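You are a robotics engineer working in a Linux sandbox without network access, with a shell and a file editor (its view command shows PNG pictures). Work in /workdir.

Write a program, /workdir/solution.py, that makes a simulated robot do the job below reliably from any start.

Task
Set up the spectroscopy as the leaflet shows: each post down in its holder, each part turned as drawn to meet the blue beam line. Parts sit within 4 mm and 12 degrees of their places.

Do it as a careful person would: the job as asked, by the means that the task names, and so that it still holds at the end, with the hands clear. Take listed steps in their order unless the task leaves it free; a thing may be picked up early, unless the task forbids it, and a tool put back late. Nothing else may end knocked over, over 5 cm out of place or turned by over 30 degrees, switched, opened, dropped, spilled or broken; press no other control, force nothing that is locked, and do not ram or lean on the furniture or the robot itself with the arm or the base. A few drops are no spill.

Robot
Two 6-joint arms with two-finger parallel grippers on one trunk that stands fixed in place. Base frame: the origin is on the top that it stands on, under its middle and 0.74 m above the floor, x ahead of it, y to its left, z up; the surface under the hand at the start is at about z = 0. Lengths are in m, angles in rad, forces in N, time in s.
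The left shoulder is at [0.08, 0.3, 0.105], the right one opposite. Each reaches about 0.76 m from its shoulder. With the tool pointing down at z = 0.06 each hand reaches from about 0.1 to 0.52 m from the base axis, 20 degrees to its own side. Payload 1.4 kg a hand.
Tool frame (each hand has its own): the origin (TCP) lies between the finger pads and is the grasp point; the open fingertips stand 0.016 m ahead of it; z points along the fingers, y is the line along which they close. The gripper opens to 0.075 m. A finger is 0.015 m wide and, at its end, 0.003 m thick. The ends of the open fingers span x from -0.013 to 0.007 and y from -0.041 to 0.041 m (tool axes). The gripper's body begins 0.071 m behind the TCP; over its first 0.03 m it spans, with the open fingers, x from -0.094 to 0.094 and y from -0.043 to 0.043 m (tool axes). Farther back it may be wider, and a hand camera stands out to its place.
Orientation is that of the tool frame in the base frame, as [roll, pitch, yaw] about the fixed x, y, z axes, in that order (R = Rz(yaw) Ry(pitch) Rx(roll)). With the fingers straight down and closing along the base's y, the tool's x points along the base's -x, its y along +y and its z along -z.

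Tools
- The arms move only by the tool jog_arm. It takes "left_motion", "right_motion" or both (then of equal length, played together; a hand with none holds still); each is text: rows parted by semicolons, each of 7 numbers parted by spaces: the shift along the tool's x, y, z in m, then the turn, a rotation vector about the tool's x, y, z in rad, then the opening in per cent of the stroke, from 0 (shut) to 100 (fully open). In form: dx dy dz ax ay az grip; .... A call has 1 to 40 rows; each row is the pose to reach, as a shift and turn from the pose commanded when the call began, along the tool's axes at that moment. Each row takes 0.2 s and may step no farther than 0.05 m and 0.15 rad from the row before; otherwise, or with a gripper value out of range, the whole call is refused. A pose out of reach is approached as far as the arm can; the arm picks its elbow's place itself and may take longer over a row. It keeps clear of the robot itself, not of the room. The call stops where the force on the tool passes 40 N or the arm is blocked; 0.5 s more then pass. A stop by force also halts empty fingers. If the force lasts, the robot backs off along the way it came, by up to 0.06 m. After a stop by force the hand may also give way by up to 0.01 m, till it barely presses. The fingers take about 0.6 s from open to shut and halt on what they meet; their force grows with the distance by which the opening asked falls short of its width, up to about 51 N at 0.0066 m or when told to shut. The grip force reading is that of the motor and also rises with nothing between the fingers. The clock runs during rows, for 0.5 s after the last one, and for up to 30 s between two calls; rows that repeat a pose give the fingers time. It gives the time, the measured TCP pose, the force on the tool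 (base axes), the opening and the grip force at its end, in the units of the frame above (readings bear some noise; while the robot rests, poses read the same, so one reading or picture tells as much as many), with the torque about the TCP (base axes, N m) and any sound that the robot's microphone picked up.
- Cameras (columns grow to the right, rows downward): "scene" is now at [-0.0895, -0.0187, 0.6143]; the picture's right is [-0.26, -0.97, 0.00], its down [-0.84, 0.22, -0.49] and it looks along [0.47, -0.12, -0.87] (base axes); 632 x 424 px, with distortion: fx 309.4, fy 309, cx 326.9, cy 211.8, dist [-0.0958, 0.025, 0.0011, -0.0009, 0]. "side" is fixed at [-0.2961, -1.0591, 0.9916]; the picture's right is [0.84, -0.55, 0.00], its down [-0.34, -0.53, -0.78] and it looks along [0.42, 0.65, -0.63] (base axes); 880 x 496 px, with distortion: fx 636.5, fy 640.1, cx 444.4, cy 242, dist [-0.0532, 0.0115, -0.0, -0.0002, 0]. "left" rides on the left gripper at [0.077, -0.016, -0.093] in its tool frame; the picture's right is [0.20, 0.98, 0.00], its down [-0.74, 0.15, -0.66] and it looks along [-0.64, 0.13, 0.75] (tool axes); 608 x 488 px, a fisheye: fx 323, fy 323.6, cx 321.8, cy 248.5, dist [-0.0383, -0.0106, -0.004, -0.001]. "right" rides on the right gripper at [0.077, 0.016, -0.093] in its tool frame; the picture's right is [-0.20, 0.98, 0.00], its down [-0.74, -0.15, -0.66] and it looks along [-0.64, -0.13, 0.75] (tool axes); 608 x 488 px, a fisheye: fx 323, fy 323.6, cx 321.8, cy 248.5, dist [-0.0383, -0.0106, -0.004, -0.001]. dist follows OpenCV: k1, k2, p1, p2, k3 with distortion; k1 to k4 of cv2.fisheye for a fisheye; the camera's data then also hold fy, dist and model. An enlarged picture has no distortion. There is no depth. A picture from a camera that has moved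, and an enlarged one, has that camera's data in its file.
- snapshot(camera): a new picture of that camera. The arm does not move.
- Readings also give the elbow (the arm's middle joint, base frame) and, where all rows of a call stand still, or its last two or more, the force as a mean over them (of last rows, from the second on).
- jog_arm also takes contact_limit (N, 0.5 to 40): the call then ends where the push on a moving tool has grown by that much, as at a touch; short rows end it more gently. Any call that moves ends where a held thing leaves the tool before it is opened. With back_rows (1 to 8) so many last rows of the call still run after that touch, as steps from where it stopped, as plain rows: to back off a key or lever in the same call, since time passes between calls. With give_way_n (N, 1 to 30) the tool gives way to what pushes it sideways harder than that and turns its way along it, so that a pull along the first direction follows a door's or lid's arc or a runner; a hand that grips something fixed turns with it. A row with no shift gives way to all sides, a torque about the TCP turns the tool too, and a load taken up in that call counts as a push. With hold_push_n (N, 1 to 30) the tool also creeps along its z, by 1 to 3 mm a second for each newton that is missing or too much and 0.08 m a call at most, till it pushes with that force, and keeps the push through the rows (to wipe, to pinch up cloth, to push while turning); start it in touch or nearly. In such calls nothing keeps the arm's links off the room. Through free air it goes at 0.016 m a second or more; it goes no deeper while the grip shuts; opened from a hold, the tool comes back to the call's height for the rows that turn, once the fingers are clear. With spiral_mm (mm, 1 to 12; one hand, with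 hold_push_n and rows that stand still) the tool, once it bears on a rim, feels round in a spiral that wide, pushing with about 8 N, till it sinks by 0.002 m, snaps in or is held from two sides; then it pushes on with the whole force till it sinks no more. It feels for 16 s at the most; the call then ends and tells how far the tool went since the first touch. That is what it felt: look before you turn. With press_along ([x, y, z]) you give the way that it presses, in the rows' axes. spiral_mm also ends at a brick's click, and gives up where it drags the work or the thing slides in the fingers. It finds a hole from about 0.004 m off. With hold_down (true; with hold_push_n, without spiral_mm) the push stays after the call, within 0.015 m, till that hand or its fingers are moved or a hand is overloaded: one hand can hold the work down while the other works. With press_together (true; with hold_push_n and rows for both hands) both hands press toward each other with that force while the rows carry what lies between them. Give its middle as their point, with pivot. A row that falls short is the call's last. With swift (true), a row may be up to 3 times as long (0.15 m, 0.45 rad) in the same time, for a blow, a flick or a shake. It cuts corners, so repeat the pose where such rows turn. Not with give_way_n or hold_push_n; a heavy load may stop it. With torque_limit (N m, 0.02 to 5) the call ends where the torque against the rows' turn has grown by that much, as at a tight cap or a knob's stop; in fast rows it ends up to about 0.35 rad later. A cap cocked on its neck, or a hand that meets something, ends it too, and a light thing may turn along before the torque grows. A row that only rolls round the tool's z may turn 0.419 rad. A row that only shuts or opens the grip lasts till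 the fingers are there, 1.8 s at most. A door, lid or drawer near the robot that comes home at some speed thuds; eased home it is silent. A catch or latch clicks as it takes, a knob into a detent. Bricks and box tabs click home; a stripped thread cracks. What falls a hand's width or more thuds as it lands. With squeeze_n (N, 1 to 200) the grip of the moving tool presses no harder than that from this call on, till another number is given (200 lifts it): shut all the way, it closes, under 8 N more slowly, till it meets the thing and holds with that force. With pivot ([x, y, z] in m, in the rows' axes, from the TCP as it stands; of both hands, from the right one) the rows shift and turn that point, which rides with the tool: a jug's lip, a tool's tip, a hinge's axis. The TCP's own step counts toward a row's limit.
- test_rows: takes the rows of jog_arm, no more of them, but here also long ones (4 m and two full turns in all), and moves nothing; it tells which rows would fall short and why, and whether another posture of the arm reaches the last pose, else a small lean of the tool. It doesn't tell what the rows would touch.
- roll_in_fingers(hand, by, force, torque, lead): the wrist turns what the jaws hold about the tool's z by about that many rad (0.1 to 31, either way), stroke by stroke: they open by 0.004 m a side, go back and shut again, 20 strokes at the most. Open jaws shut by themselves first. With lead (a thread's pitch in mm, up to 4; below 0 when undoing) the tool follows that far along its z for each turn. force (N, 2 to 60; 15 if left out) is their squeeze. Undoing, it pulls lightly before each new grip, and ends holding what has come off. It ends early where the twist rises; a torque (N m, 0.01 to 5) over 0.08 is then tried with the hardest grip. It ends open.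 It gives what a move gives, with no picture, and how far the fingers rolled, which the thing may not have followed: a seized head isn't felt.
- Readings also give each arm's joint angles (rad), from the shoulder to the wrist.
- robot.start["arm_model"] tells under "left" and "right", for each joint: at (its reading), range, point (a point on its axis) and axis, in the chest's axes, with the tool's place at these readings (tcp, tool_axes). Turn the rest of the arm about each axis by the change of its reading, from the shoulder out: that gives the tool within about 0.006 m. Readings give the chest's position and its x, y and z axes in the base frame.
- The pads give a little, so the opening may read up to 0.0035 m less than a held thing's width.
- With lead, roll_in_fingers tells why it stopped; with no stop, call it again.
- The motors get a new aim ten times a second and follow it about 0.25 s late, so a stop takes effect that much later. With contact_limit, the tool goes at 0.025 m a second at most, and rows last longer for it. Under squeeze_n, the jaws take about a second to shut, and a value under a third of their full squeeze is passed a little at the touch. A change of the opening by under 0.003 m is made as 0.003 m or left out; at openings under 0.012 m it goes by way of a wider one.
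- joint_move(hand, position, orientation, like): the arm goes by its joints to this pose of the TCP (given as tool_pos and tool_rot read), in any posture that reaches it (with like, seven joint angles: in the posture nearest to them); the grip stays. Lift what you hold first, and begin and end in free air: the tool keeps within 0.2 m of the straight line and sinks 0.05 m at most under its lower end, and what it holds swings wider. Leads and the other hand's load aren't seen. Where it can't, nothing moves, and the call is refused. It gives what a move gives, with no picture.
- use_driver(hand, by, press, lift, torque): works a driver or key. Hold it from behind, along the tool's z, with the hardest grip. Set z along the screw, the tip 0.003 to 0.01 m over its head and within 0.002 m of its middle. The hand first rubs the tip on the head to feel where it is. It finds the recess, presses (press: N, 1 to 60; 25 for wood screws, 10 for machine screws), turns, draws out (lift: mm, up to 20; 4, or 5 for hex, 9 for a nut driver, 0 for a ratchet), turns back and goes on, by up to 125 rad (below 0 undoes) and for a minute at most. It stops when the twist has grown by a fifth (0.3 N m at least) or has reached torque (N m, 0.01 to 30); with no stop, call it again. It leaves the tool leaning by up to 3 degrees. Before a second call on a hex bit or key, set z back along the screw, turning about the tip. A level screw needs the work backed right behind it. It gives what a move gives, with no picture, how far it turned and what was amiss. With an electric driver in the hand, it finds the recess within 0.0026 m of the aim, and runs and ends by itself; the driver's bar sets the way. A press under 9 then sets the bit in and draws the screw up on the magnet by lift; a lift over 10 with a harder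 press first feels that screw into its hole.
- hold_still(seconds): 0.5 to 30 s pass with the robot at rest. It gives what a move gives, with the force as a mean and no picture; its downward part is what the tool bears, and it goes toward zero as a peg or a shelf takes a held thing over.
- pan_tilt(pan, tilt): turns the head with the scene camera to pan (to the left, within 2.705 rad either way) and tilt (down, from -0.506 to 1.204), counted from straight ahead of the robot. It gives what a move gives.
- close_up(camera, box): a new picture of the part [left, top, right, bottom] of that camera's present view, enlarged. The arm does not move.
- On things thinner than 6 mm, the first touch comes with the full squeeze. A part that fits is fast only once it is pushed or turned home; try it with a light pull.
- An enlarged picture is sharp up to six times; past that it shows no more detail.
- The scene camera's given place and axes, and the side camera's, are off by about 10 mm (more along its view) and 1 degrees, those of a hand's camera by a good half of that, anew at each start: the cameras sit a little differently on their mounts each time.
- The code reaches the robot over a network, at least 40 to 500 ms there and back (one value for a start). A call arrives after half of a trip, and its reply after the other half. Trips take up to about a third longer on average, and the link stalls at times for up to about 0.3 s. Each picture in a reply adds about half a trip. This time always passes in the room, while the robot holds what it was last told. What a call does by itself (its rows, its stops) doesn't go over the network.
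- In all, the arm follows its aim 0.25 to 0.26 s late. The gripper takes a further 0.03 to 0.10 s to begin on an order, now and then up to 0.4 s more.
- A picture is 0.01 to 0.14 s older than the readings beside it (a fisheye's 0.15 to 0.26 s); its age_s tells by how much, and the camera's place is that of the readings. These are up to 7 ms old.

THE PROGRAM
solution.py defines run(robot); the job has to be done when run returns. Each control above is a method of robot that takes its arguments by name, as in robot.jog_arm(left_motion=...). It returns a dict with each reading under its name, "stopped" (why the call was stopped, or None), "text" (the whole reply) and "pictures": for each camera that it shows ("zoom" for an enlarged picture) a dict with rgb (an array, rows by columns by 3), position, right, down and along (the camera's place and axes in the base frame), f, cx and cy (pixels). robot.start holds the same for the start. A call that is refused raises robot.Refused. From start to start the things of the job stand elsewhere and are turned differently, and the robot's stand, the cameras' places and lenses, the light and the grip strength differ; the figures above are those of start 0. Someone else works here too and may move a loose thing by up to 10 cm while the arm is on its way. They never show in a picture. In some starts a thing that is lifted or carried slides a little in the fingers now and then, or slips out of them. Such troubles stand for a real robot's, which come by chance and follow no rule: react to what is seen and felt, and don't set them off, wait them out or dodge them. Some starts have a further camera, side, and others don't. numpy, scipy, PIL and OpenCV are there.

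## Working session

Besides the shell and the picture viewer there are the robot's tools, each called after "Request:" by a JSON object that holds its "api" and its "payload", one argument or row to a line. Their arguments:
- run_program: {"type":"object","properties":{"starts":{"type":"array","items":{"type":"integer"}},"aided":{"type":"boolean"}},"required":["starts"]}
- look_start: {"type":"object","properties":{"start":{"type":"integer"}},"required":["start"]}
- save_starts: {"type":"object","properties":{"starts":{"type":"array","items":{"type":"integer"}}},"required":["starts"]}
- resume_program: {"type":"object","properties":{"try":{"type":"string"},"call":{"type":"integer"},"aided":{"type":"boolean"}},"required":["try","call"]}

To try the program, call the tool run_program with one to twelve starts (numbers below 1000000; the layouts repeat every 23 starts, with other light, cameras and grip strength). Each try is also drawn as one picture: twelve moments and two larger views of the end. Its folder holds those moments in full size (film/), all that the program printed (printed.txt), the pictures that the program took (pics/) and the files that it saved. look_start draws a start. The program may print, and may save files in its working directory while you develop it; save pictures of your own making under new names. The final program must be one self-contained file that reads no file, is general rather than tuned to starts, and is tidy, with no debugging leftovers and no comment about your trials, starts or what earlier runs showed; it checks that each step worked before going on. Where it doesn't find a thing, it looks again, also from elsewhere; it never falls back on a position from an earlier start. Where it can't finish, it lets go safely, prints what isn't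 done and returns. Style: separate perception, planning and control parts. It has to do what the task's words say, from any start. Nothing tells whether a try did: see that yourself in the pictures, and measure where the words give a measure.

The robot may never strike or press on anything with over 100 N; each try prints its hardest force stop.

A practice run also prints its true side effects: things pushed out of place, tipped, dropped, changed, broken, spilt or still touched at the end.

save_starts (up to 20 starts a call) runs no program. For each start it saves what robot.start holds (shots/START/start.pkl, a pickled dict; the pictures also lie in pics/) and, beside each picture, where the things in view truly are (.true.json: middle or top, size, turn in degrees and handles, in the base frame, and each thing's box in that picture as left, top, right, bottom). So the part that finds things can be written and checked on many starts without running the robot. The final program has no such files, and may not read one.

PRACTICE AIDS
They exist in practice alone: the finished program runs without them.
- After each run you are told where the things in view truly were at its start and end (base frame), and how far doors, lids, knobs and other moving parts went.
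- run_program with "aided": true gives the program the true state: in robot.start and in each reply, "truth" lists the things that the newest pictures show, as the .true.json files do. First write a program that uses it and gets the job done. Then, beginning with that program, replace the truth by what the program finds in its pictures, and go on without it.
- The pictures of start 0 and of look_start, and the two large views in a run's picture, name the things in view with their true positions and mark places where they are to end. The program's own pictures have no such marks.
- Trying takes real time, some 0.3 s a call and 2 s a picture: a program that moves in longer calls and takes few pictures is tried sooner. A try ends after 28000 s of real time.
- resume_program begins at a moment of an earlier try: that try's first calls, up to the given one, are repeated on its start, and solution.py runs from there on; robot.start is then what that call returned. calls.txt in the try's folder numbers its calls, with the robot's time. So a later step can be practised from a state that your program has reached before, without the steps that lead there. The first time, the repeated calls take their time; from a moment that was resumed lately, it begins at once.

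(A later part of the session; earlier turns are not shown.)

```bash
cd /workdir; wc -l src/*.py; ls runs | tail -20
```

```text
   209 src/arm.py
    87 src/body.py
   109 src/calib.py
   149 src/fit.py
   131 src/geom.py
    43 src/goals.py
   228 src/hands.py
   176 src/job.py
    71 src/kin.py
   197 src/parts.py
   298 src/plan.py
   319 src/scout.py
   102 src/search.py
   181 src/shape.py
   151 src/space.py
   175 src/view.py
   326 src/world.py
  2952 total
024_start84
024_start85
024_start86
024_start87
024_start88
024_start89
025_start103
025_start107
025_start108
025_start110
025_start112
025_start117
025_start137
025_start93
026_start108
027_start108
027_start93
028_start108
028_start93
029_start107
```

```bash
cd /workdir; cat src/hands.py
```

```text
from scout import *
#--
# ======================================================================
# Control: picking up and putting down
# ======================================================================

def scatter(spread_x, spread_y, count):
    """Shifts to try, the likeliest first, on a honeycomb so close that one of them finds the way in."""
    shifts = np.array([(x + y % 2 / 2, 0.8 * y, 0) for x in range(-6, 7) for y in range(-4, 5)]) * 1.8 * MM
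    return shifts[np.argsort(np.hypot(shifts[:, 0] / spread_x, shifts[:, 1] / spread_y), kind="stable")[:count]]


# For each seat: how deep it is, the height under which a part is surely in, and the shifts to try from its rim.
# Their x runs along the camera's line of sight, or along the cradle.
POST_SEAT = HOLDER_TOP - HOLDER_FLOOR, 25.5 * MM, scatter(1.5, 1, 23)
SEATS = {"cube": (5 * MM, 2.4 * MM, scatter(3.5, 1, 25)),
         "cell": (10 * MM, 4 * MM, np.outer([0, 3, -3, 0, 6, -6], X) * MM),
         "jacket": (11 * MM, 4.5 * MM, np.outer([0, 1, -1, 0, 2, -2, 1, -1, 3, -3, 4, -4], X) * MM)}


class Hands:
    def __init__(self, scout):
        self.scout, self.world, self.source = scout, scout.world, None

    def lookout(self, arm, part, grasp):
        """Joint angles near a grasp, with room to spare, from which the hand sees the part."""
        space, tool = self.scout.space(arm), part.pose @ grasp.tool
        backed, margins = arm.model.solve(np.array([tool @ pose(-Z * back) for back in (BACK, 0.06, 0.08)]))
        usable = (margins >= min(margins[0], 0.05)) & (np.abs(backed - backed[0]).max(1) < 0.6)
        options = np.array([lift(q, height) for q in backed[usable] for height in (0, 0.02, 0.04)
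                            for lift in (space.hoisted, space.raised)])
        points = apply(part.pose, part.shape.hull_points)
        merits = [arm.share_in_sight(q, points) - 0.2 * np.abs(q - backed[0]).max() for q in options]
        return options[np.argmax(ramp(space.clearance(options, arm.opening), -0.02, 0.025) * 3 + merits)]

    def spread(self, arm, opening):
        """Sets the empty fingers to an opening, somewhere where they touch nothing as they move."""
        space, widths = self.scout.space(arm), np.linspace(arm.width, opening, 5)
        if abs(arm.width - opening) > 2 * MM:
            options = np.array([arm.q] + [space.hoisted(arm.q, height) for height in (0.03, 0.06, 0.1)])
            free = np.flatnonzero(np.min([space.clearance(options, width) for width in widths], axis=0) > 8 * MM)
            if 0 not in free:
                self.scout.go(arm, options[free[0]] if len(free) else PARK)
            arm.grip(opening)

    def pick(self, arm, part, grasp, place, opening):
        """Closes the fingers on a part, steering by the hand's camera."""
        scout, planned, name = self.scout, part.pose, part.kind.name
        self.spread(arm, opening)
        scout.go(arm, self.lookout(arm, part, grasp))
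        for shift, back in ((5 * MM, BACK), (1.5 * MM, 0.0)):
            scout.inspect(arm, part, shift)
            part.pose = nearest_twin(part, planned)
            target = part.pose @ grasp.tool
            distance, angle = gap(target, planned @ grasp.tool)
            if distance > 15 * MM or angle > 0.2:
                raise Changed(f"the {name} lies differently than planned for")
            q, margins = arm.solve(np.array([target @ pose(-Z * way) for way in np.linspace(0, BACK, 4)]))
            if margins.min() < 0 or scout.space(arm, [part], place.carriers).gaps(q, opening)[0].min() < 0.5 * MM:
                raise Trouble(f"there is no room for the fingers at the {name}")
            if not arm.permits(q[::-1]):
                raise Barred(f"the arm would come too near the robot at the {name}")
            if back:
                arm.travel(scout.space(arm).route(q[-1], scout.random), 0.5)
            if not arm.reach(target @ pose(-Z * back), PAD, 3 * MM if back else 1.2 * MM, 0.25):
                arm.back_off(BACK / 2)
                raise Barred(f"the hand was held up on its way to the {name}")
        hold = inverse(arm.tool) @ part.pose
        arm.grip(0.0, squeeze_n=part.kind.squeeze)
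        trace('closed', arm, part, grasp, target)
        if abs(arm.width - grasp.width) > 5.5 * MM:
            self.let_go(arm, opening)
            part.information = belief(part.pose, 4 * MM, 0.1)[1]
            raise Trouble(f"the fingers did not close on the {name} as they should")
        arm.take(part, grasp, squared(hold, grasp))
        self.source = place

    def lift(self, arm, place):
        """Draws the held part straight up out of its place, and checks that it came along."""
        in_bore = arm.held.kind.has_post and arm.held.pose[2, 2] > 0.95
        arm.straight(shifted(arm.tool, Z * place.lift), 0.2 if in_bore else 0.3, trembling=in_bore)
        self.check_in_hand(arm, self.scout.look(arm, place.pose[:3, 3]))

    def check_in_hand(self, arm, view):
        """Measures how the part sits in the fingers, in which it may have slid."""
        arm.check_hold()
        part, tool = arm.held, arm.tool
        blockers, expected = self.world.things(but=[part]) + arm.fingers(), tool @ arm.first_hold
        closing, on_pad = tool[:3, 1], apply(tool, PAD)

        def axes_with(direction):
            aside = unit(np.cross(closing, direction))
            return np.c_[aside, closing, np.cross(aside, closing)]

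        steady = belief(expected, np.array([1.2, 0.5, 1.9]) * MM, 0.014, axes_with(on_pad - view.pose[:3, 3]))
        where = fit_pose(view, part.shape, tool @ arm.hold, [steady], blockers, 3 * MM)[0]
        score, falling = likeness(view, part.shape, where, blockers)[0], axes_with(-Z)
        trace('steady', score)
        sliding = belief(expected, np.array([3, 1, 8]) * MM, (0.03, 0.3, 0.03), falling)
        starts = [shifted(turned_about(expected, on_pad, turn(closing * angle)), falling[:, 2] * drop * MM)
                  for angle in (-0.5, -0.25, 0, 0.25, 0.5) for drop in (0, 6, 12)]
        if slid := rival_fit(view, part.shape, where, starts, sliding, blockers):
            rival_score = likeness(view, part.shape, slid[0], blockers)[0]
            sunk = pose_error(where, slid[0], part.shape.middle)[2] > 2 * MM
            if rival_score > score + (0.04 if sunk else 0.1):
                where, score, arm.first_hold = slid[0], rival_score, inverse(tool) @ slid[0]
        trace('inhand', arm, view, where, bool(slid) and where is slid[0], score)
        if score > 0.15:
            arm.hold = inverse(tool) @ where
        part.pose = tool @ arm.hold

    def watch(self, arm, place, learning=False):
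        """Looks at the held part and at where it goes."""
        view = self.scout.look(arm, place.pose[:3, 3], learning)
        self.check_in_hand(arm, view)
        if place.final or place.holder is not None:
            self.scout.check_board(arm, view)
        if place.carriers and place.final:
            carrier, height = place.carriers[0], place.pose[2, 3]
            on_carrier = inverse(carrier.pose) @ place.pose
            upright = Thing(carrier.shape, pose(carrier.pose[:3, 3], turn(Z * heading(carrier.pose))), carrier.kind)
            upright.pose[:, 3] = in_holder(self.world, holder_of(self.world, carrier), 0)[:, 3]
            upright.information = belief(upright.pose, (MM, MM, 0.5 * MM), (0.012, 0.012, 0.15))[1]
            score, in_sight, again = refit(view, upright, self.world.things(but=[carrier]) + arm.fingers(), 0.5 * MM)
            trace('update', view, carrier, again, score, in_sight)
            if score > SEEN:
                carrier.pose = again.pose
                place.pose = carrier.pose @ on_carrier
                place.pose[2, 3] = height

    def put(self, arm, place, opening):
        """Takes the held part to a place and lowers it into it, feeling for the way in where it stands on a rim."""
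        part, in_seat = arm.held, place.holder is not None or place.final
        depth, inside, shifts = SEATS.get(part.kind.name, POST_SEAT) if in_seat else (0.0, np.inf, np.zeros((1, 3)))

        def tool_at(height, shift=0.0):
            return shifted(place.pose, Z * height + shift) @ inverse(arm.hold)

        q, margins = arm.model.solve(np.array([tool_at(place.lift), tool_at(0)]))
        if margins.min() < 0:
            raise Changed(f"the place is out of reach with the {part.kind.name} as it is held")
        self.scout.go(arm, q[0], place.carriers)
        self.watch(arm, place, learning=True)
        sight = part.centre - (arm.tool @ arm.model.camera)[:3, 3]
        axes = turn(Z * (np.arctan2(sight[1], sight[0]) if shifts[:, 1].any() else heading(place.pose)))
        above, touches = depth + (3 * MM if in_seat else 7 * MM), []
        for shift in shifts @ axes.T:
            arm.reach(tool_at(above, shift), arm.hold[:3, 3], 5 * MM)
            self.watch(arm, place)
            if arm.reach(tool_at(above, shift), arm.hold[:3, 3], 0.6 * MM):
                self.lower(arm, place, inside - 5.5 * MM if in_seat else -2.5 * MM, shift)
            *aside, height = (arm.tool @ arm.hold - place.pose)[:3, 3] - shift
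            if in_seat and np.hypot(*aside) > 8 * MM:
                arm.straight(shifted(arm.tool, Z * (place.lift - height)))
                raise Barred(f"the hand was held up with the {part.kind.name}")
            touches.append((height, arm.tool[2, 3]))
            dropped = not part.kind.has_post and np.all(touches[-1] < np.median(touches, axis=0) - 3 * MM)
            if height < inside or dropped:
                return self.press_home(arm, place, opening, shift)
            if height > depth + 14 * MM:
                break
            above = max(depth, height - MM) + 3 * MM
        arm.straight(tool_at(place.lift))
        raise BoardInDoubt(f"the {part.kind.name} did not go in")

    def lower(self, arm, place, height, shift=0.0):
        """Aims the held part at a height over a place. Gives the height that it gets to."""
        arm.straight(shifted(place.pose, Z * height + shift) @ inverse(arm.hold), 0.15, touching=True, trembling=True)
        arm.check_hold()
        error = pose_error(arm.tool @ arm.hold, place.pose, np.zeros(3))
        trace('down', arm, height, error)
        return error[2]

    def press_home(self, arm, place, opening, shift=0.0):
        """Lowers the held part till it bears on its place, and lets go."""
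        part = arm.held
        for height in np.array([-2.5, -5.5, -8.5]) * MM:
            reached = self.lower(arm, place, height, shift)
            if height + 1.5 * MM < reached < (np.inf if place.holder is None else 2 * MM):
                break
        seated = place.holder is not None or place.final
        part.pose = place.pose
        part.information = (seated_information(part) if seated else
                            belief(part.pose, (3 * MM, 3 * MM, 0.5 * MM), 0.05)[1])
        arm.follow([arm.q], touching=True, calm=False)
        self.let_go(arm, opening)

    def swing(self, arm, place, angle, opening):
        """Turns the held part where it stands in its holder."""
        axis = place.pose[:3, 3]
        angle += wrap(heading(place.pose) - heading(arm.tool @ arm.hold) - angle)
        turns = np.linspace(0, angle, int(abs(angle) / 0.15) + 2)[1:]
        if not arm.along([turned_about(arm.tool, axis, turn(Z * a)) for a in turns], 0.6, touching=True):
            arm.check_hold()
            short = heading(arm.tool @ arm.hold) - heading(place.pose)
            place = Place(turned_about(place.pose, axis, turn(Z * short)), holder=place.holder)
        self.press_home(arm, place, opening)

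    def let_go(self, arm, opening):
        arm.release()
        arm.grip(opening)
        arm.back_off(BACK)

    def carry_out(self, part, transfer):
        """Makes one transfer and looks at what came of it."""
        arm, riders = transfer.arm, self.world.riders(part)
        opening = min(transfer.openings[1], transfer.grasp.width + 12 * MM)
        if arm.held is None:
            self.pick(arm, part, transfer.grasp, transfer.source, transfer.openings[0])
            if transfer.swing is None:
                self.lift(arm, transfer.source)
        if transfer.swing is None:
            self.put(arm, transfer.target, opening)
        else:
            before = part.pose
            self.swing(arm, transfer.target, transfer.swing, opening)
            for rider in riders:
                rider.pose = part.pose @ inverse(before) @ rider.pose
        self.scout.inspect(arm, part, 1.5 * MM)
        if transfer.target.final and misfit(part, transfer.target.pose) > 0.9:
            self.scout.find_near(part)


def squared(hold, grasp):
    """A part's pose in the tool frame, once the closing fingers have centred and aligned it."""
    pad = apply(hold @ grasp.tool, PAD)
    hold = turned_about(hold, pad, turn_between((hold @ grasp.tool)[:3, 1], Y))
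    return shifted(hold, -Y * pad[1])
```

```bash
cd /workdir; cat src/arm.py
```

```text
from calib import *
#--
# ======================================================================
# Control: one arm
# ======================================================================

# Friction makes each joint trail its command by about TRAIL. A tremor that dies away cancels that.
TRAIL = np.array([4.5, 11, 7, 8, 7, 7]) * 1e-3
STIFFNESS = np.array([80, 80, 80, 10, 10, 10])
TREMOR = np.array([2.2, -1.8, 1.4, -1.1, 0.8, -0.5, 0])
TREMOR_SIGNS = np.array([(1, 1, a, b, c, 1) for a in SIGNS for b in SIGNS for c in SIGNS])


class Arm:
    """Moves an arm by joint angles. Its aim is where it would come to rest, if nothing held it."""

    def __init__(self, robot, side):
        self.robot, self.side = robot, side
        self.chain = Chain(robot.start["arm_model"][side], np.array(robot.start["chest position"]))
        self.model = ArmModel(self.chain, 1 if side == "left" else -1)
        self.correction, self.opening = np.eye(4), STROKE
        self.held = self.grasp = self.hold = self.first_hold = self.hold_width = None
        self.lens = View(robot.start["pictures"][side])
        self.read(robot.start)
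        self.aim, self.lead = self.q, np.zeros(6)

    def read(self, reply):
        """Takes in a reply. Its tool pose tells the joint angles more finely than their own readings."""
        rounded = np.array(reply[self.side + "_joint angles"])[self.chain.used]
        rotation = Rotation.from_euler("xyz", reply[self.side + "_tool_rot"]).as_matrix()
        fine = self.chain.solve(pose(reply[self.side + "_tool_pos"], rotation))[0]
        self.q = fine if np.abs(fine - rounded).max() < 0.03 else rounded
        self.width, self.stopped = reply[self.side + "_width"], reply.get("stopped")

    @property
    def tool(self):
        """True pose of the fingers."""
        return self.correction @ self.model.tool(self.q)

    def solve(self, tools):
        return self.model.solve(inverse(self.correction) @ tools)

    def balls(self, q=None):
        """Balls that cover the arm and its hand, as it stands or at other joint angles."""
        q = self.q if q is None else q
        hand = moved_balls(self.model.tool(q), hand_balls(self.width, self.model.sign))
        return np.r_[arm_balls(self.chain, q), hand[hand[:, 3] > 0]]

    def look(self):
        """A new picture from the hand."""
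        view = View(self.robot.snapshot(camera=self.side)["pictures"][self.side])
        view.pose = self.tool @ self.model.camera
        return view

    def fingers(self, tool=None, width=None):
        tool, width = self.tool if tool is None else tool, width or self.width
        return [Thing(FINGERS[sign], tool @ pose(Y * sign * width / 2), halo=1.2 * MM) for sign in SIGNS]

    def share_in_sight(self, q, points):
        """The share of the points that the hand's camera would see from other joint angles."""
        tool = self.model.tool(q)
        self.lens.pose = tool @ self.model.camera
        return 1 - hidden(self.lens, points, self.fingers(tool, self.opening)).mean()

    def motion(self, path, opening):
        """The argument that gives the robot a path of joint angles as rows."""
        rows = inverse(self.chain.forward(self.aim + self.lead)) @ self.chain.forward(path)
        texts, turned = [], np.zeros(3)
        for row in rows:
            short = turn_vector(row)
            turned = min((short, short - 2 * np.pi * unit(short)), key=lambda way: np.linalg.norm(way - turned))
            texts.append(" ".join(f"{value:.5f}" for value in (*row[:3, 3], *turned, 100 * opening / STROKE)))
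        return {self.side + "_motion": ";".join(texts)}

    def permits(self, path, opening=None):
        """Whether the robot itself finds a path in reach and clear of its body."""
        path = path[np.linspace(0, len(path) - 1, min(len(path), 40)).round().astype(int)]
        try:
            reply = self.robot.test_rows(**self.motion(path, self.opening if opening is None else opening))
        except self.robot.Refused:
            return True
        trace('permits', reply["text"])
        return "fall short" not in reply["text"]

    def send(self, aims, leads, **options):
        """Commands joint angles, each with its lead. Tells whether all of them were run."""
        for first in range(0, len(aims), 30):
            some_aims, some_leads = aims[first:first + 30], leads[first:first + 30]
            try:
                reply = self.robot.jog_arm(**self.motion(some_aims + some_leads, self.opening), **options)
            except self.robot.Refused as refusal:
                raise Barred(f"a move was refused: {refusal}") from None
            self.read(reply)
            trace('move', self, some_aims, some_leads, reply)
            self.aim, self.lead = some_aims[-1], some_leads[-1]
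            if reply["stopped"] or "out of reach" in reply["text"]:
                self.aim, self.lead = self.q, np.zeros(6)
                return False
        return True

    def follow(self, path, touching=False, trembling=False, calm=True):
        """Runs through joint angles, and calms the joints' friction at the end.

        Unless the hand is touching something, the next move counts from where this one got to."""
        sways = self.chain.forward(path[-1] + TRAIL * TREMOR_SIGNS) - self.chain.forward(path[-1])
        tremor = TRAIL * TREMOR_SIGNS[np.linalg.norm(sways[:, :3] @ (0, 0, 0.04, 1), axis=1).argmin()]
        leads = [self.lead]
        for step in np.diff(np.r_[[self.aim], path], axis=0):
            leads.append(np.sign(step) * TRAIL + (leads[-1] - np.sign(step) * TRAIL) * np.exp(-np.abs(step) / 0.003))
        leads = 1.8 * np.outer((-1) ** np.arange(len(path), 0, -1), tremor) if trembling else np.array(leads[1:])
        if calm:
            ending = TREMOR[2 * trembling:]
            path, leads = np.r_[path, [path[-1]] * len(ending)], np.r_[leads, np.outer(ending, tremor)]
        done = self.send(np.array(path), leads)
        if not touching:
            self.aim = self.q
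        return done

    def paced(self, corners, pace):
        """Rows along straight lines through joint angles, easing in and out; pace 1 is the fastest."""
        corners = np.r_[[self.aim], corners]
        fine = np.concatenate([np.linspace(a, b, 10, endpoint=False) for a, b in zip(corners, corners[1:])]
                              + [corners[-1:]])
        tools = self.chain.forward(fine)
        effort = np.max([np.linalg.norm(np.diff(tools[:, :3, 3], axis=0), axis=1) / 0.034,
                         np.linalg.norm(np.diff(tools[:, :3, :3], axis=0), axis=(1, 2)) / (0.105 * np.sqrt(2)),
                         np.abs(np.diff(fine, axis=0)).max(1) / 0.105], axis=0) / pace
        length = np.r_[0, np.cumsum(effort + 1e-9)]
        steps = np.r_[0.5, np.ones(max(int(np.ceil(length[-1] - 1)), 0)), 0.5] if length[-1] > 0.5 else np.ones(1)
        marks = np.cumsum(steps) * length[-1] / steps.sum()
        return np.transpose([np.interp(marks, length, angles) for angles in fine.T])

    def travel(self, corners, pace=1.0, **manner):
        return self.follow(self.paced(corners, pace), **manner)

    def along(self, tools, pace=0.3, **manner):
        """Moves the fingers through poses."""
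        corners, margins = self.solve(np.array(tools))
        if margins.min() < -0.01 or np.abs(np.diff(np.r_[[self.aim], corners], axis=0)).max() > 1.0:
            raise Barred("the arm can't follow the line")
        return self.travel(corners, pace, **manner)

    def straight(self, target, pace=0.3, **manner):
        start = self.correction @ self.model.tool(self.aim)
        return self.along([blend(start, target, share) for share in np.linspace(0, 1, 6)[1:]], pace, **manner)

    def reach(self, target, point, tolerance, pace=0.3):
        """Takes the fingers to a pose and corrects it, till a point that rides with them is where it should be.

        Corrections that don't help are taken back, as something is in the way. Tells whether it came near."""
        corrections, misses = np.zeros(6), []
        for _ in range(4):
            if not self.straight(target, pace, touching=True):
                return False
            error = pose_error(self.tool, target, point)
            misses.append(error[:3])
            if np.linalg.norm(misses[0]) > 14 * MM or np.linalg.norm(np.sum(misses[1:], axis=0)) > 6 * MM:
                self.aim = self.aim + corrections
                break
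            corrections, self.aim = corrections + self.aim - self.q, self.q
            if np.linalg.norm(error[:3] * (1, 1, 0.6)) < tolerance and np.linalg.norm(error[3:]) < 20 * tolerance:
                break
        return np.linalg.norm(misses[-1]) < max(4 * MM, 2 * tolerance)

    def bear_down(self, tool, point, force, most):
        """From a pose in touch, presses a point that rides with the fingers straight down, with no push to the side.

        The force is lessened where the arm is so soft that the point, if free, would sink by more than the most."""
        q = self.solve(tool)[0]
        levers = (self.chain.forward(q + 1e-4 * np.eye(6)) - self.chain.forward(q))[:, 2] @ np.r_[point, 1] / 1e-4
        force = min(force, most / (levers ** 2 / STIFFNESS).sum())
        self.travel([q - force * levers / STIFFNESS], 0.15, touching=True, trembling=True)

    def grip(self, opening, **options):
        """Opens or shuts the fingers, and waits till they have stopped."""
        self.opening = float(np.clip(opening, 0, STROKE))
        self.send(np.array([self.aim] * 2), np.array([self.lead] * 2), **options)
        for _ in range(5):
            width = self.width
            if opening > 0 and abs(width - self.opening) < 2 * MM:
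                break
            self.send(self.aim[None], self.lead[None])
            if abs(self.width - width) < 0.4 * MM:
                break

    def back_off(self, distance):
        """Draws the fingers back along their length, as far as the arm can."""
        tools = np.array([self.tool @ pose(-Z * distance * share) for share in np.linspace(0.2, 1, 5)])
        limits = self.chain.limits
        self.travel(np.clip(self.solve(tools)[0], limits[:, 0] + 0.02, limits[:, 1] - 0.02), 0.3)

    def take(self, part, grasp, hold):
        """Notes that the fingers hold a part, whose pose in the tool frame is given."""
        self.held, self.grasp, self.hold_width, part.held = part, grasp, self.width, True
        self.hold = self.first_hold = hold

    def release(self):
        if self.held:
            self.held.held, self.held = False, None

    def check_hold(self):
        """Raises Lost if the fingers have closed on nothing."""
        part = self.held
        if part and self.stopped:
            self.grip(0.0)
        if part and self.width < min(self.hold_width - 6 * MM, 0.5 * self.hold_width):
            part.pose = self.tool @ self.hold
            self.release()
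            raise Lost(part, "slipped out of the fingers")
```

```bash
cd /workdir; cat src/job.py; cat dev/exp_peck.py; cat runs/029_start107/res.txt | head -100
```

```text
from hands import *
#--
# ======================================================================
# The job
# ======================================================================

TRIES_PER_STEP = 16
EASY, HARD = 13.0, 26.0


def distance_to(points, point):
    """Distance from a point to the nearest of the points, seen from above."""
    return np.linalg.norm((np.array(points) - point)[:, :2], axis=1).min()


class Job:
    def __init__(self, robot):
        self.scout = Scout(robot)
        self.world, self.arms, self.hands = self.scout.world, self.scout.arms, Hands(self.scout)
        self.accepted, self.awkward, self.shunned, self.tries = set(), set(), [], dict.fromkeys(STEPS, 0)

    def is_done(self, name):
        """Whether a step is met. Once it was, or after many tries, the task's own limits are enough."""
        lenient = name in self.accepted or self.tries[name] > TRIES_PER_STEP // 3
        return part_of(self.world, name, 1.5 if lenient else 1.0) is not None

    def planner(self, part, ignored=()):
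        shunned = [entry for kind, *entry in self.shunned if kind is part.kind]
        grasps = grasps_of(part.kind, 72 if part.kind in self.awkward else 24)
        return Planner(self.world, self.arms, self.scout.space, part, grasps, shunned, ignored)

    def spare_parts(self, name):
        """The parts that no other step has taken."""
        taken = [part_of(self.world, other, 1.5) for other in STEPS if other != name]
        return [part for part in self.world.parts if part not in taken]

    def plan(self, name):
        """The cost of a step, the part to take for it, and that part's transfers.

        A kind of part that proves awkward is given a finer choice of grasps from then on."""
        parts = [part for part in self.spare_parts(name) if part.kind is STEPS[name][0]]
        goals, best = goals_of(self.world, name), (np.inf, None, [])
        planners = [self.planner(part) for part in [part for part in parts if part.held] or parts]
        for thorough, planner in [(thorough, planner) for thorough in (False, True) for planner in planners]:
            if not thorough or best[0] > EASY:
                cost, transfers = planner.plan(goals, thorough)
                best = min(best, (cost, planner.part, transfers), key=lambda plan: plan[0])
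        trace('plan', name, best)
        if best[0] > HARD and parts and STEPS[name][0] not in self.awkward:
            self.awkward.add(STEPS[name][0])
            return self.plan(name)
        return best

    def plan_aside(self, part, points):
        """A plan for leaving a part somewhere else, well away from the points."""
        planner = self.planner(part)
        places = [place for place in planner.spare_places() if distance_to(points, place.pose[:3, 3]) > 0.15]
        transfers = planner.leave(places)
        return sum(transfer.cost for transfer in transfers) if transfers else np.inf, part, transfers

    def plan_room(self, name):
        """A plan for moving aside a part that is in the way of a step, a loose one if that will do."""
        spare, goals = self.spare_parts(name), goals_of(self.world, name)
        for others in (spare, self.world.parts):
            for part in (part for part in spare if part.kind is STEPS[name][0]):
                ends = [part.centre, goals[0].pose[:3, 3]]
                near = sorted((other for other in others if other is not part and other not in goals[0].carriers
                               and distance_to(ends, other.centre) < 0.14),
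                              key=lambda other: distance_to(ends, other.centre))[:4]
                for group in [[other] for other in near] + [near[:count] for count in range(2, len(near) + 1)]:
                    for other in group if self.planner(part, group).plan(goals, True)[1] else ():
                        if (plan := self.plan_aside(other, ends))[2]:
                            trace('plan', 'room for ' + name, plan)
                            return plan
        return np.inf, None, []

    def forestall(self):
        """Moves aside, while there is room, any part that those set up before it would hem in."""
        world, seats = self.world, [holder.centre for holder in self.world.holders]
        for part in [part for part in world.parts if distance_to(seats, part.centre) < 0.14]:
            last = max(number for number, step in enumerate(STEPS.values()) if step[0] is part.kind)
            world.foreseen = [Thing(kind.shape, goals_of(world, name)[0].pose)
                              for name, (kind, _, _) in list(STEPS.items())[:last] if kind.has_post]
            later, world.foreseen = self.planner(part).cost_of_picking(), []
            if later > 7 and part in world.parts:
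                cost, _, transfers = self.plan_aside(part, seats)
                trace('plan', 'early %s, later %.1f, now' % (part.kind.name, later), (cost, part, transfers))
                if later > cost + 3:
                    self.attempt(part, transfers[0])
                    self.set_down()

    def attempt(self, part, transfer):
        """Makes a transfer, and puts right what is known of the table if it fails."""
        try:
            self.hands.carry_out(part, transfer)
        except Trouble as trouble:
            print(trouble)
            arm = transfer.arm
            tool = transfer.target.pose @ inverse(arm.hold) if arm.held else part.pose @ transfer.grasp.tool
            self.shunned.append((part.kind, arm, tool, trouble.cost))
            if isinstance(trouble, Lost):
                self.scout.find_again(trouble.part)
            if isinstance(trouble, BoardInDoubt):
                self.scout.find_board_again()

    def set_down(self):
        """Frees the hands: what they hold goes back to where it came from, or to any free place."""
        for arm in self.arms:
            for _ in range(5):
                if arm.held:
                    planner, source = self.planner(arm.held), self.hands.source
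                    blindly = Transfer(arm, arm.grasp, None, source, [arm.hold_width + 10 * MM] * 2)
                    self.attempt(arm.held, (planner.leave([source] + planner.spare_places()) or [blindly])[0])

    def do_step(self, name, limit):
        """Works at a step for as long as there is a plan for it that costs less than the limit."""
        failures, self.scout.board_confirmed = 0, False
        while not self.is_done(name) and goals_of(self.world, name) and self.tries[name] < TRIES_PER_STEP:
            cost, part, transfers = self.plan(name)
            holding = any(arm.held for arm in self.arms)
            if not transfers and not holding and limit == np.inf:
                cost, part, transfers = self.plan_room(name)
            if not holding and not cost < limit:
                break
            self.tries[name] += 1
            if transfers:
                self.attempt(part, transfers[0])
            failures = failures + 1 if any(arm.held for arm in self.arms) else 0
            if failures > 3 or not transfers or part.kind is not STEPS[name][0]:
                self.set_down()
        self.set_down()
        if self.is_done(name):
            self.accepted.add(name)

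    def do_stage(self, names):
        """Does the steps of one of the leaflet's pictures. A hard one waits till the others have made room."""
        for limit, doubting in ((EASY + 6, False), (100.0, True), (np.inf, False), (np.inf, True), (np.inf, False)):
            for name in names:
                try:
                    self.do_step(name, limit)
                    if doubting and not self.is_done(name) and goals_of(self.world, name):
                        self.scout.look_again([part for part in self.spare_parts(name) if part.kind is STEPS[name][0]],
                                              limit == np.inf)
                        self.do_step(name, limit)
                except Trouble as trouble:
                    print(trouble)
                    self.tries[name] += 1

    def run(self):
        self.scout.survey()
        self.forestall()
        for _ in range(3):
            for names in STAGES:
                self.do_stage(names)
            self.scout.review()
            if all(map(self.is_done, STEPS)):
                break

    def finish(self):
        """Lets go of everything and takes the hands clear."""
        if self.world.plate:
            self.set_down()
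        for arm in self.arms:
            self.scout.park(arm)


def run(robot):
    job = Job(robot)
    for phase in (job.run, job.finish):
        try:
            phase()
        except Exception as error:
            trace('error')
            print(f"Could not go on: {error}")
    undone = [name for name in STEPS if job.world.plate is None or not job.is_done(name)]
    print("Not done: " + ", ".join(undone) if undone else "All parts are set up.")
import os; os.environ['OMP_NUM_THREADS']=os.environ['OPENBLAS_NUM_THREADS']='1'
import sys,pickle,time,glob; sys.path[:0]=['/workdir/dev','/workdir/src']
import tracer
from rp import *
from job import *
RUN,VIEW,SIDE='025_start107',56,1
def run(robot):
    d='/workdir/runs/'+RUN; arms,W=world_of(d); S=Scout.__new__(Scout); S.robot,S.arms,S.world,S.random,S.board_confirmed=robot,arms,W,np.random.default_rng(1),True
    for a in arms: a.robot=robot; a.read(robot.start); a.aim=a.q; a.model.calibrated=True
    arm=arms[SIDE]; _,things,(tool,width,hold)=pickle.load(open(glob.glob(d+'/v%03d_held.pkl'%VIEW)[0],'rb')); kind=KINDS[things[0][0]]
    part=Thing(kind.shape,things[0][1],kind); W.parts=[part]; arm.opening=0.; arm.take(part,None,inverse(tool)@part.pose); H=Hands(S)
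    n=int(np.linalg.norm(HOLDERS-apply(inverse(W.board),part.pose[:3,3])[:2],axis=1).argmin()); place=Place(in_holder(W,n,heading(inverse(W.board)@part.pose)),holder=n)
    at=lambda h,s=0.:shifted(place.pose,Z*h+s)@inverse(arm.hold); tip=lambda:(arm.tool@arm.hold-place.pose)[:3,3]; t0=time.time()
    def bear(F,most):
        out=[]
        for _ in range(4):
            p=tip()
            if p[2]<.0245: break
            arm.bear_down(at(0,p),arm.hold[:3,3],F,most); out.append((tip()*1e3).round(1).tolist())
            if tip()[2]>p[2]-.0005: break
        return out
    G=[np.array([x,y,0])*MM for y in(0,-1.5,1.5,-3,3) for x in(-1.5,0,1.5,3)]
    for shift in G:
        for mode in(0,1):
            if time.time()-t0>900: return
            arm.reach(at(.034,shift),arm.hold[:3,3],5*MM); H.watch(arm,place); arm.reach(at(.033,shift),arm.hold[:3,3],.6*MM)
            H.lower(arm,place,(.020,.0265)[mode],shift); first=(tip()*1e3).round(1).tolist(); more=bear(3.5,.016)
            print(mode,(shift[:2]*1e3).tolist(),first,more,'IN' if tip()[2]<.0255 else '',flush=True,file=open('res.txt','a'))
            if tip()[2]<.027: arm.straight(at(.036,tip()*(1,1,0)),.2,trembling=True)
0 [-1.5, 0.0] [-1.7, 3.8, 29.7] [[-0.9, 3.4, 29.5]] 
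1 [-1.5, 0.0] [-1.5, 1.6, 33.1] [[-2.1, -1.3, 30.2], [-3.4, -1.2, 29.7]] 
0 [0.0, 0.0] [2.3, 1.9, 29.6] [[0.4, 0.2, 22.3]] IN
1 [0.0, 0.0] [-0.8, 1.2, 30.6] [[-0.7, -0.5, 27.5], [-0.6, -0.6, 26.6], [-1.3, -1.3, 24.0]] IN
0 [1.5, 0.0] [3.1, 3.3, 30.6] [[3.2, 3.3, 30.2]] 
1 [1.5, 0.0] [1.3, 1.7, 33.9] [[-0.6, -1.7, 29.1], [-1.9, -0.1, 27.8], [-1.6, -0.1, 27.6]] 
0 [3.0, 0.0] [3.9, 3.1, 30.3] [[3.7, 0.5, 30.2]] 
1 [3.0, 0.0] [2.9, -0.7, 30.4] [[2.1, -0.1, 29.5], [2.1, -0.5, 29.8]] 
0 [-1.5, -1.5] [-1.3, -0.1, 29.6] [[-2.9, -0.6, 28.2], [-3.2, -0.6, 28.2]] 
1 [-1.5, -1.5] [-2.6, 1.0, 32.3] [[-3.8, 0.7, 29.8], [-4.0, 1.6, 30.1]] 
0 [0.0, -1.5] [-0.3, 0.4, 26.1] [[-2.0, 0.2, 19.9]] IN
1 [0.0, -1.5] [-0.5, -0.2, 31.6] [[-1.4, -0.7, 28.0], [-2.8, -0.4, 24.2]] IN
0 [1.5, -1.5] [2.0, 3.0, 29.4] [[0.8, 3.5, 29.8]] 
1 [1.5, -1.5] [0.1, 0.8, 31.4] [[-2.2, -0.4, 24.4]] IN
0 [3.0, -1.5] [3.8, 1.8, 30.0] [[2.9, 2.5, 29.7]] 
1 [3.0, -1.5] [2.6, -0.6, 30.0] [[3.4, -1.4, 29.8]] 
0 [-1.5, 1.5] [0.0, 4.0, 30.1] [[-0.2, 4.0, 30.0]] 
1 [-1.5, 1.5] [-0.4, 0.0, 28.8] [[-1.9, -1.4, 24.7], [-5.0, -2.6, 18.9]] IN
0 [0.0, 1.5] [0.2, 4.0, 29.9] [[-0.2, 2.8, 29.7]] 
1 [0.0, 1.5] [-1.2, 3.7, 31.6] [[-1.5, 2.1, 29.3], [-1.8, 2.5, 29.3]] 
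0 [1.5, 1.5] [2.2, 3.7, 29.7] [[1.7, 2.3, 29.6]] 
1 [1.5, 1.5] [1.0, 2.6, 30.1] [[-0.1, 2.5, 29.5], [-0.3, 2.6, 29.6]] 
0 [3.0, 1.5] [3.5, 6.9, 30.1] [[2.7, 5.9, 29.9]] 
1 [3.0, 1.5] [3.8, 0.3, 29.7] [[4.4, -0.3, 29.5]] 
0 [-1.5, -3.0] [-0.5, -0.2, 28.5] [[-2.8, -1.3, 20.1]] IN
1 [-1.5, -3.0] [-1.0, -1.2, 30.7] [[-3.8, -1.6, 23.1]] IN
0 [0.0, -3.0] [0.4, 1.1, 29.3] [[0.4, 0.2, 28.8], [0.4, 0.2, 28.9]] 
1 [0.0, -3.0] [-0.6, -1.3, 30.3] [[-3.0, -1.8, 21.6]] IN
0 [1.5, -3.0] [2.1, -1.2, 29.6] [[1.5, -2.6, 29.4]] 
1 [1.5, -3.0] [1.4, -0.1, 33.0] [[1.0, -2.7, 29.6], [1.1, -2.1, 29.6]] 
0 [3.0, -3.0] [3.5, 0.2, 29.7] [[2.8, 0.6, 29.3]] 
1 [3.0, -3.0] [2.8, -1.5, 30.6] [[1.7, -2.4, 29.2], [1.0, -2.2, 29.2]] 
0 [-1.5, 3.0] [-0.0, 9.6, 30.5] [[0.2, 9.7, 29.8], [-0.5, 9.2, 29.8]] 
1 [-1.5, 3.0] [-1.4, 3.6, 30.7] [[-1.9, 2.0, 29.6], [-1.5, 2.1, 29.9]] 
0 [0.0, 3.0] [0.6, 6.5, 29.6] [[1.8, 6.4, 29.2]] 
1 [0.0, 3.0] [0.0, 5.7, 31.6] [[-1.0, 4.4, 29.9], [-1.0, 5.3, 30.1]] 
0 [1.5, 3.0] [3.2, 7.5, 30.0] [[3.8, 6.3, 29.8]] 
1 [1.5, 3.0] [2.2, 4.4, 31.4] [[2.4, 1.1, 30.1], [0.6, 0.4, 29.6], [-0.6, -0.0, 29.6]] 
0 [3.0, 3.0] [4.3, 5.4, 30.1] [[3.3, 5.0, 30.1]] 
1 [3.0, 3.0] [4.1, 5.6, 33.9] [[2.6, 2.1, 29.9], [0.8, 2.4, 29.4], [-0.3, 2.4, 29.5]] 
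```

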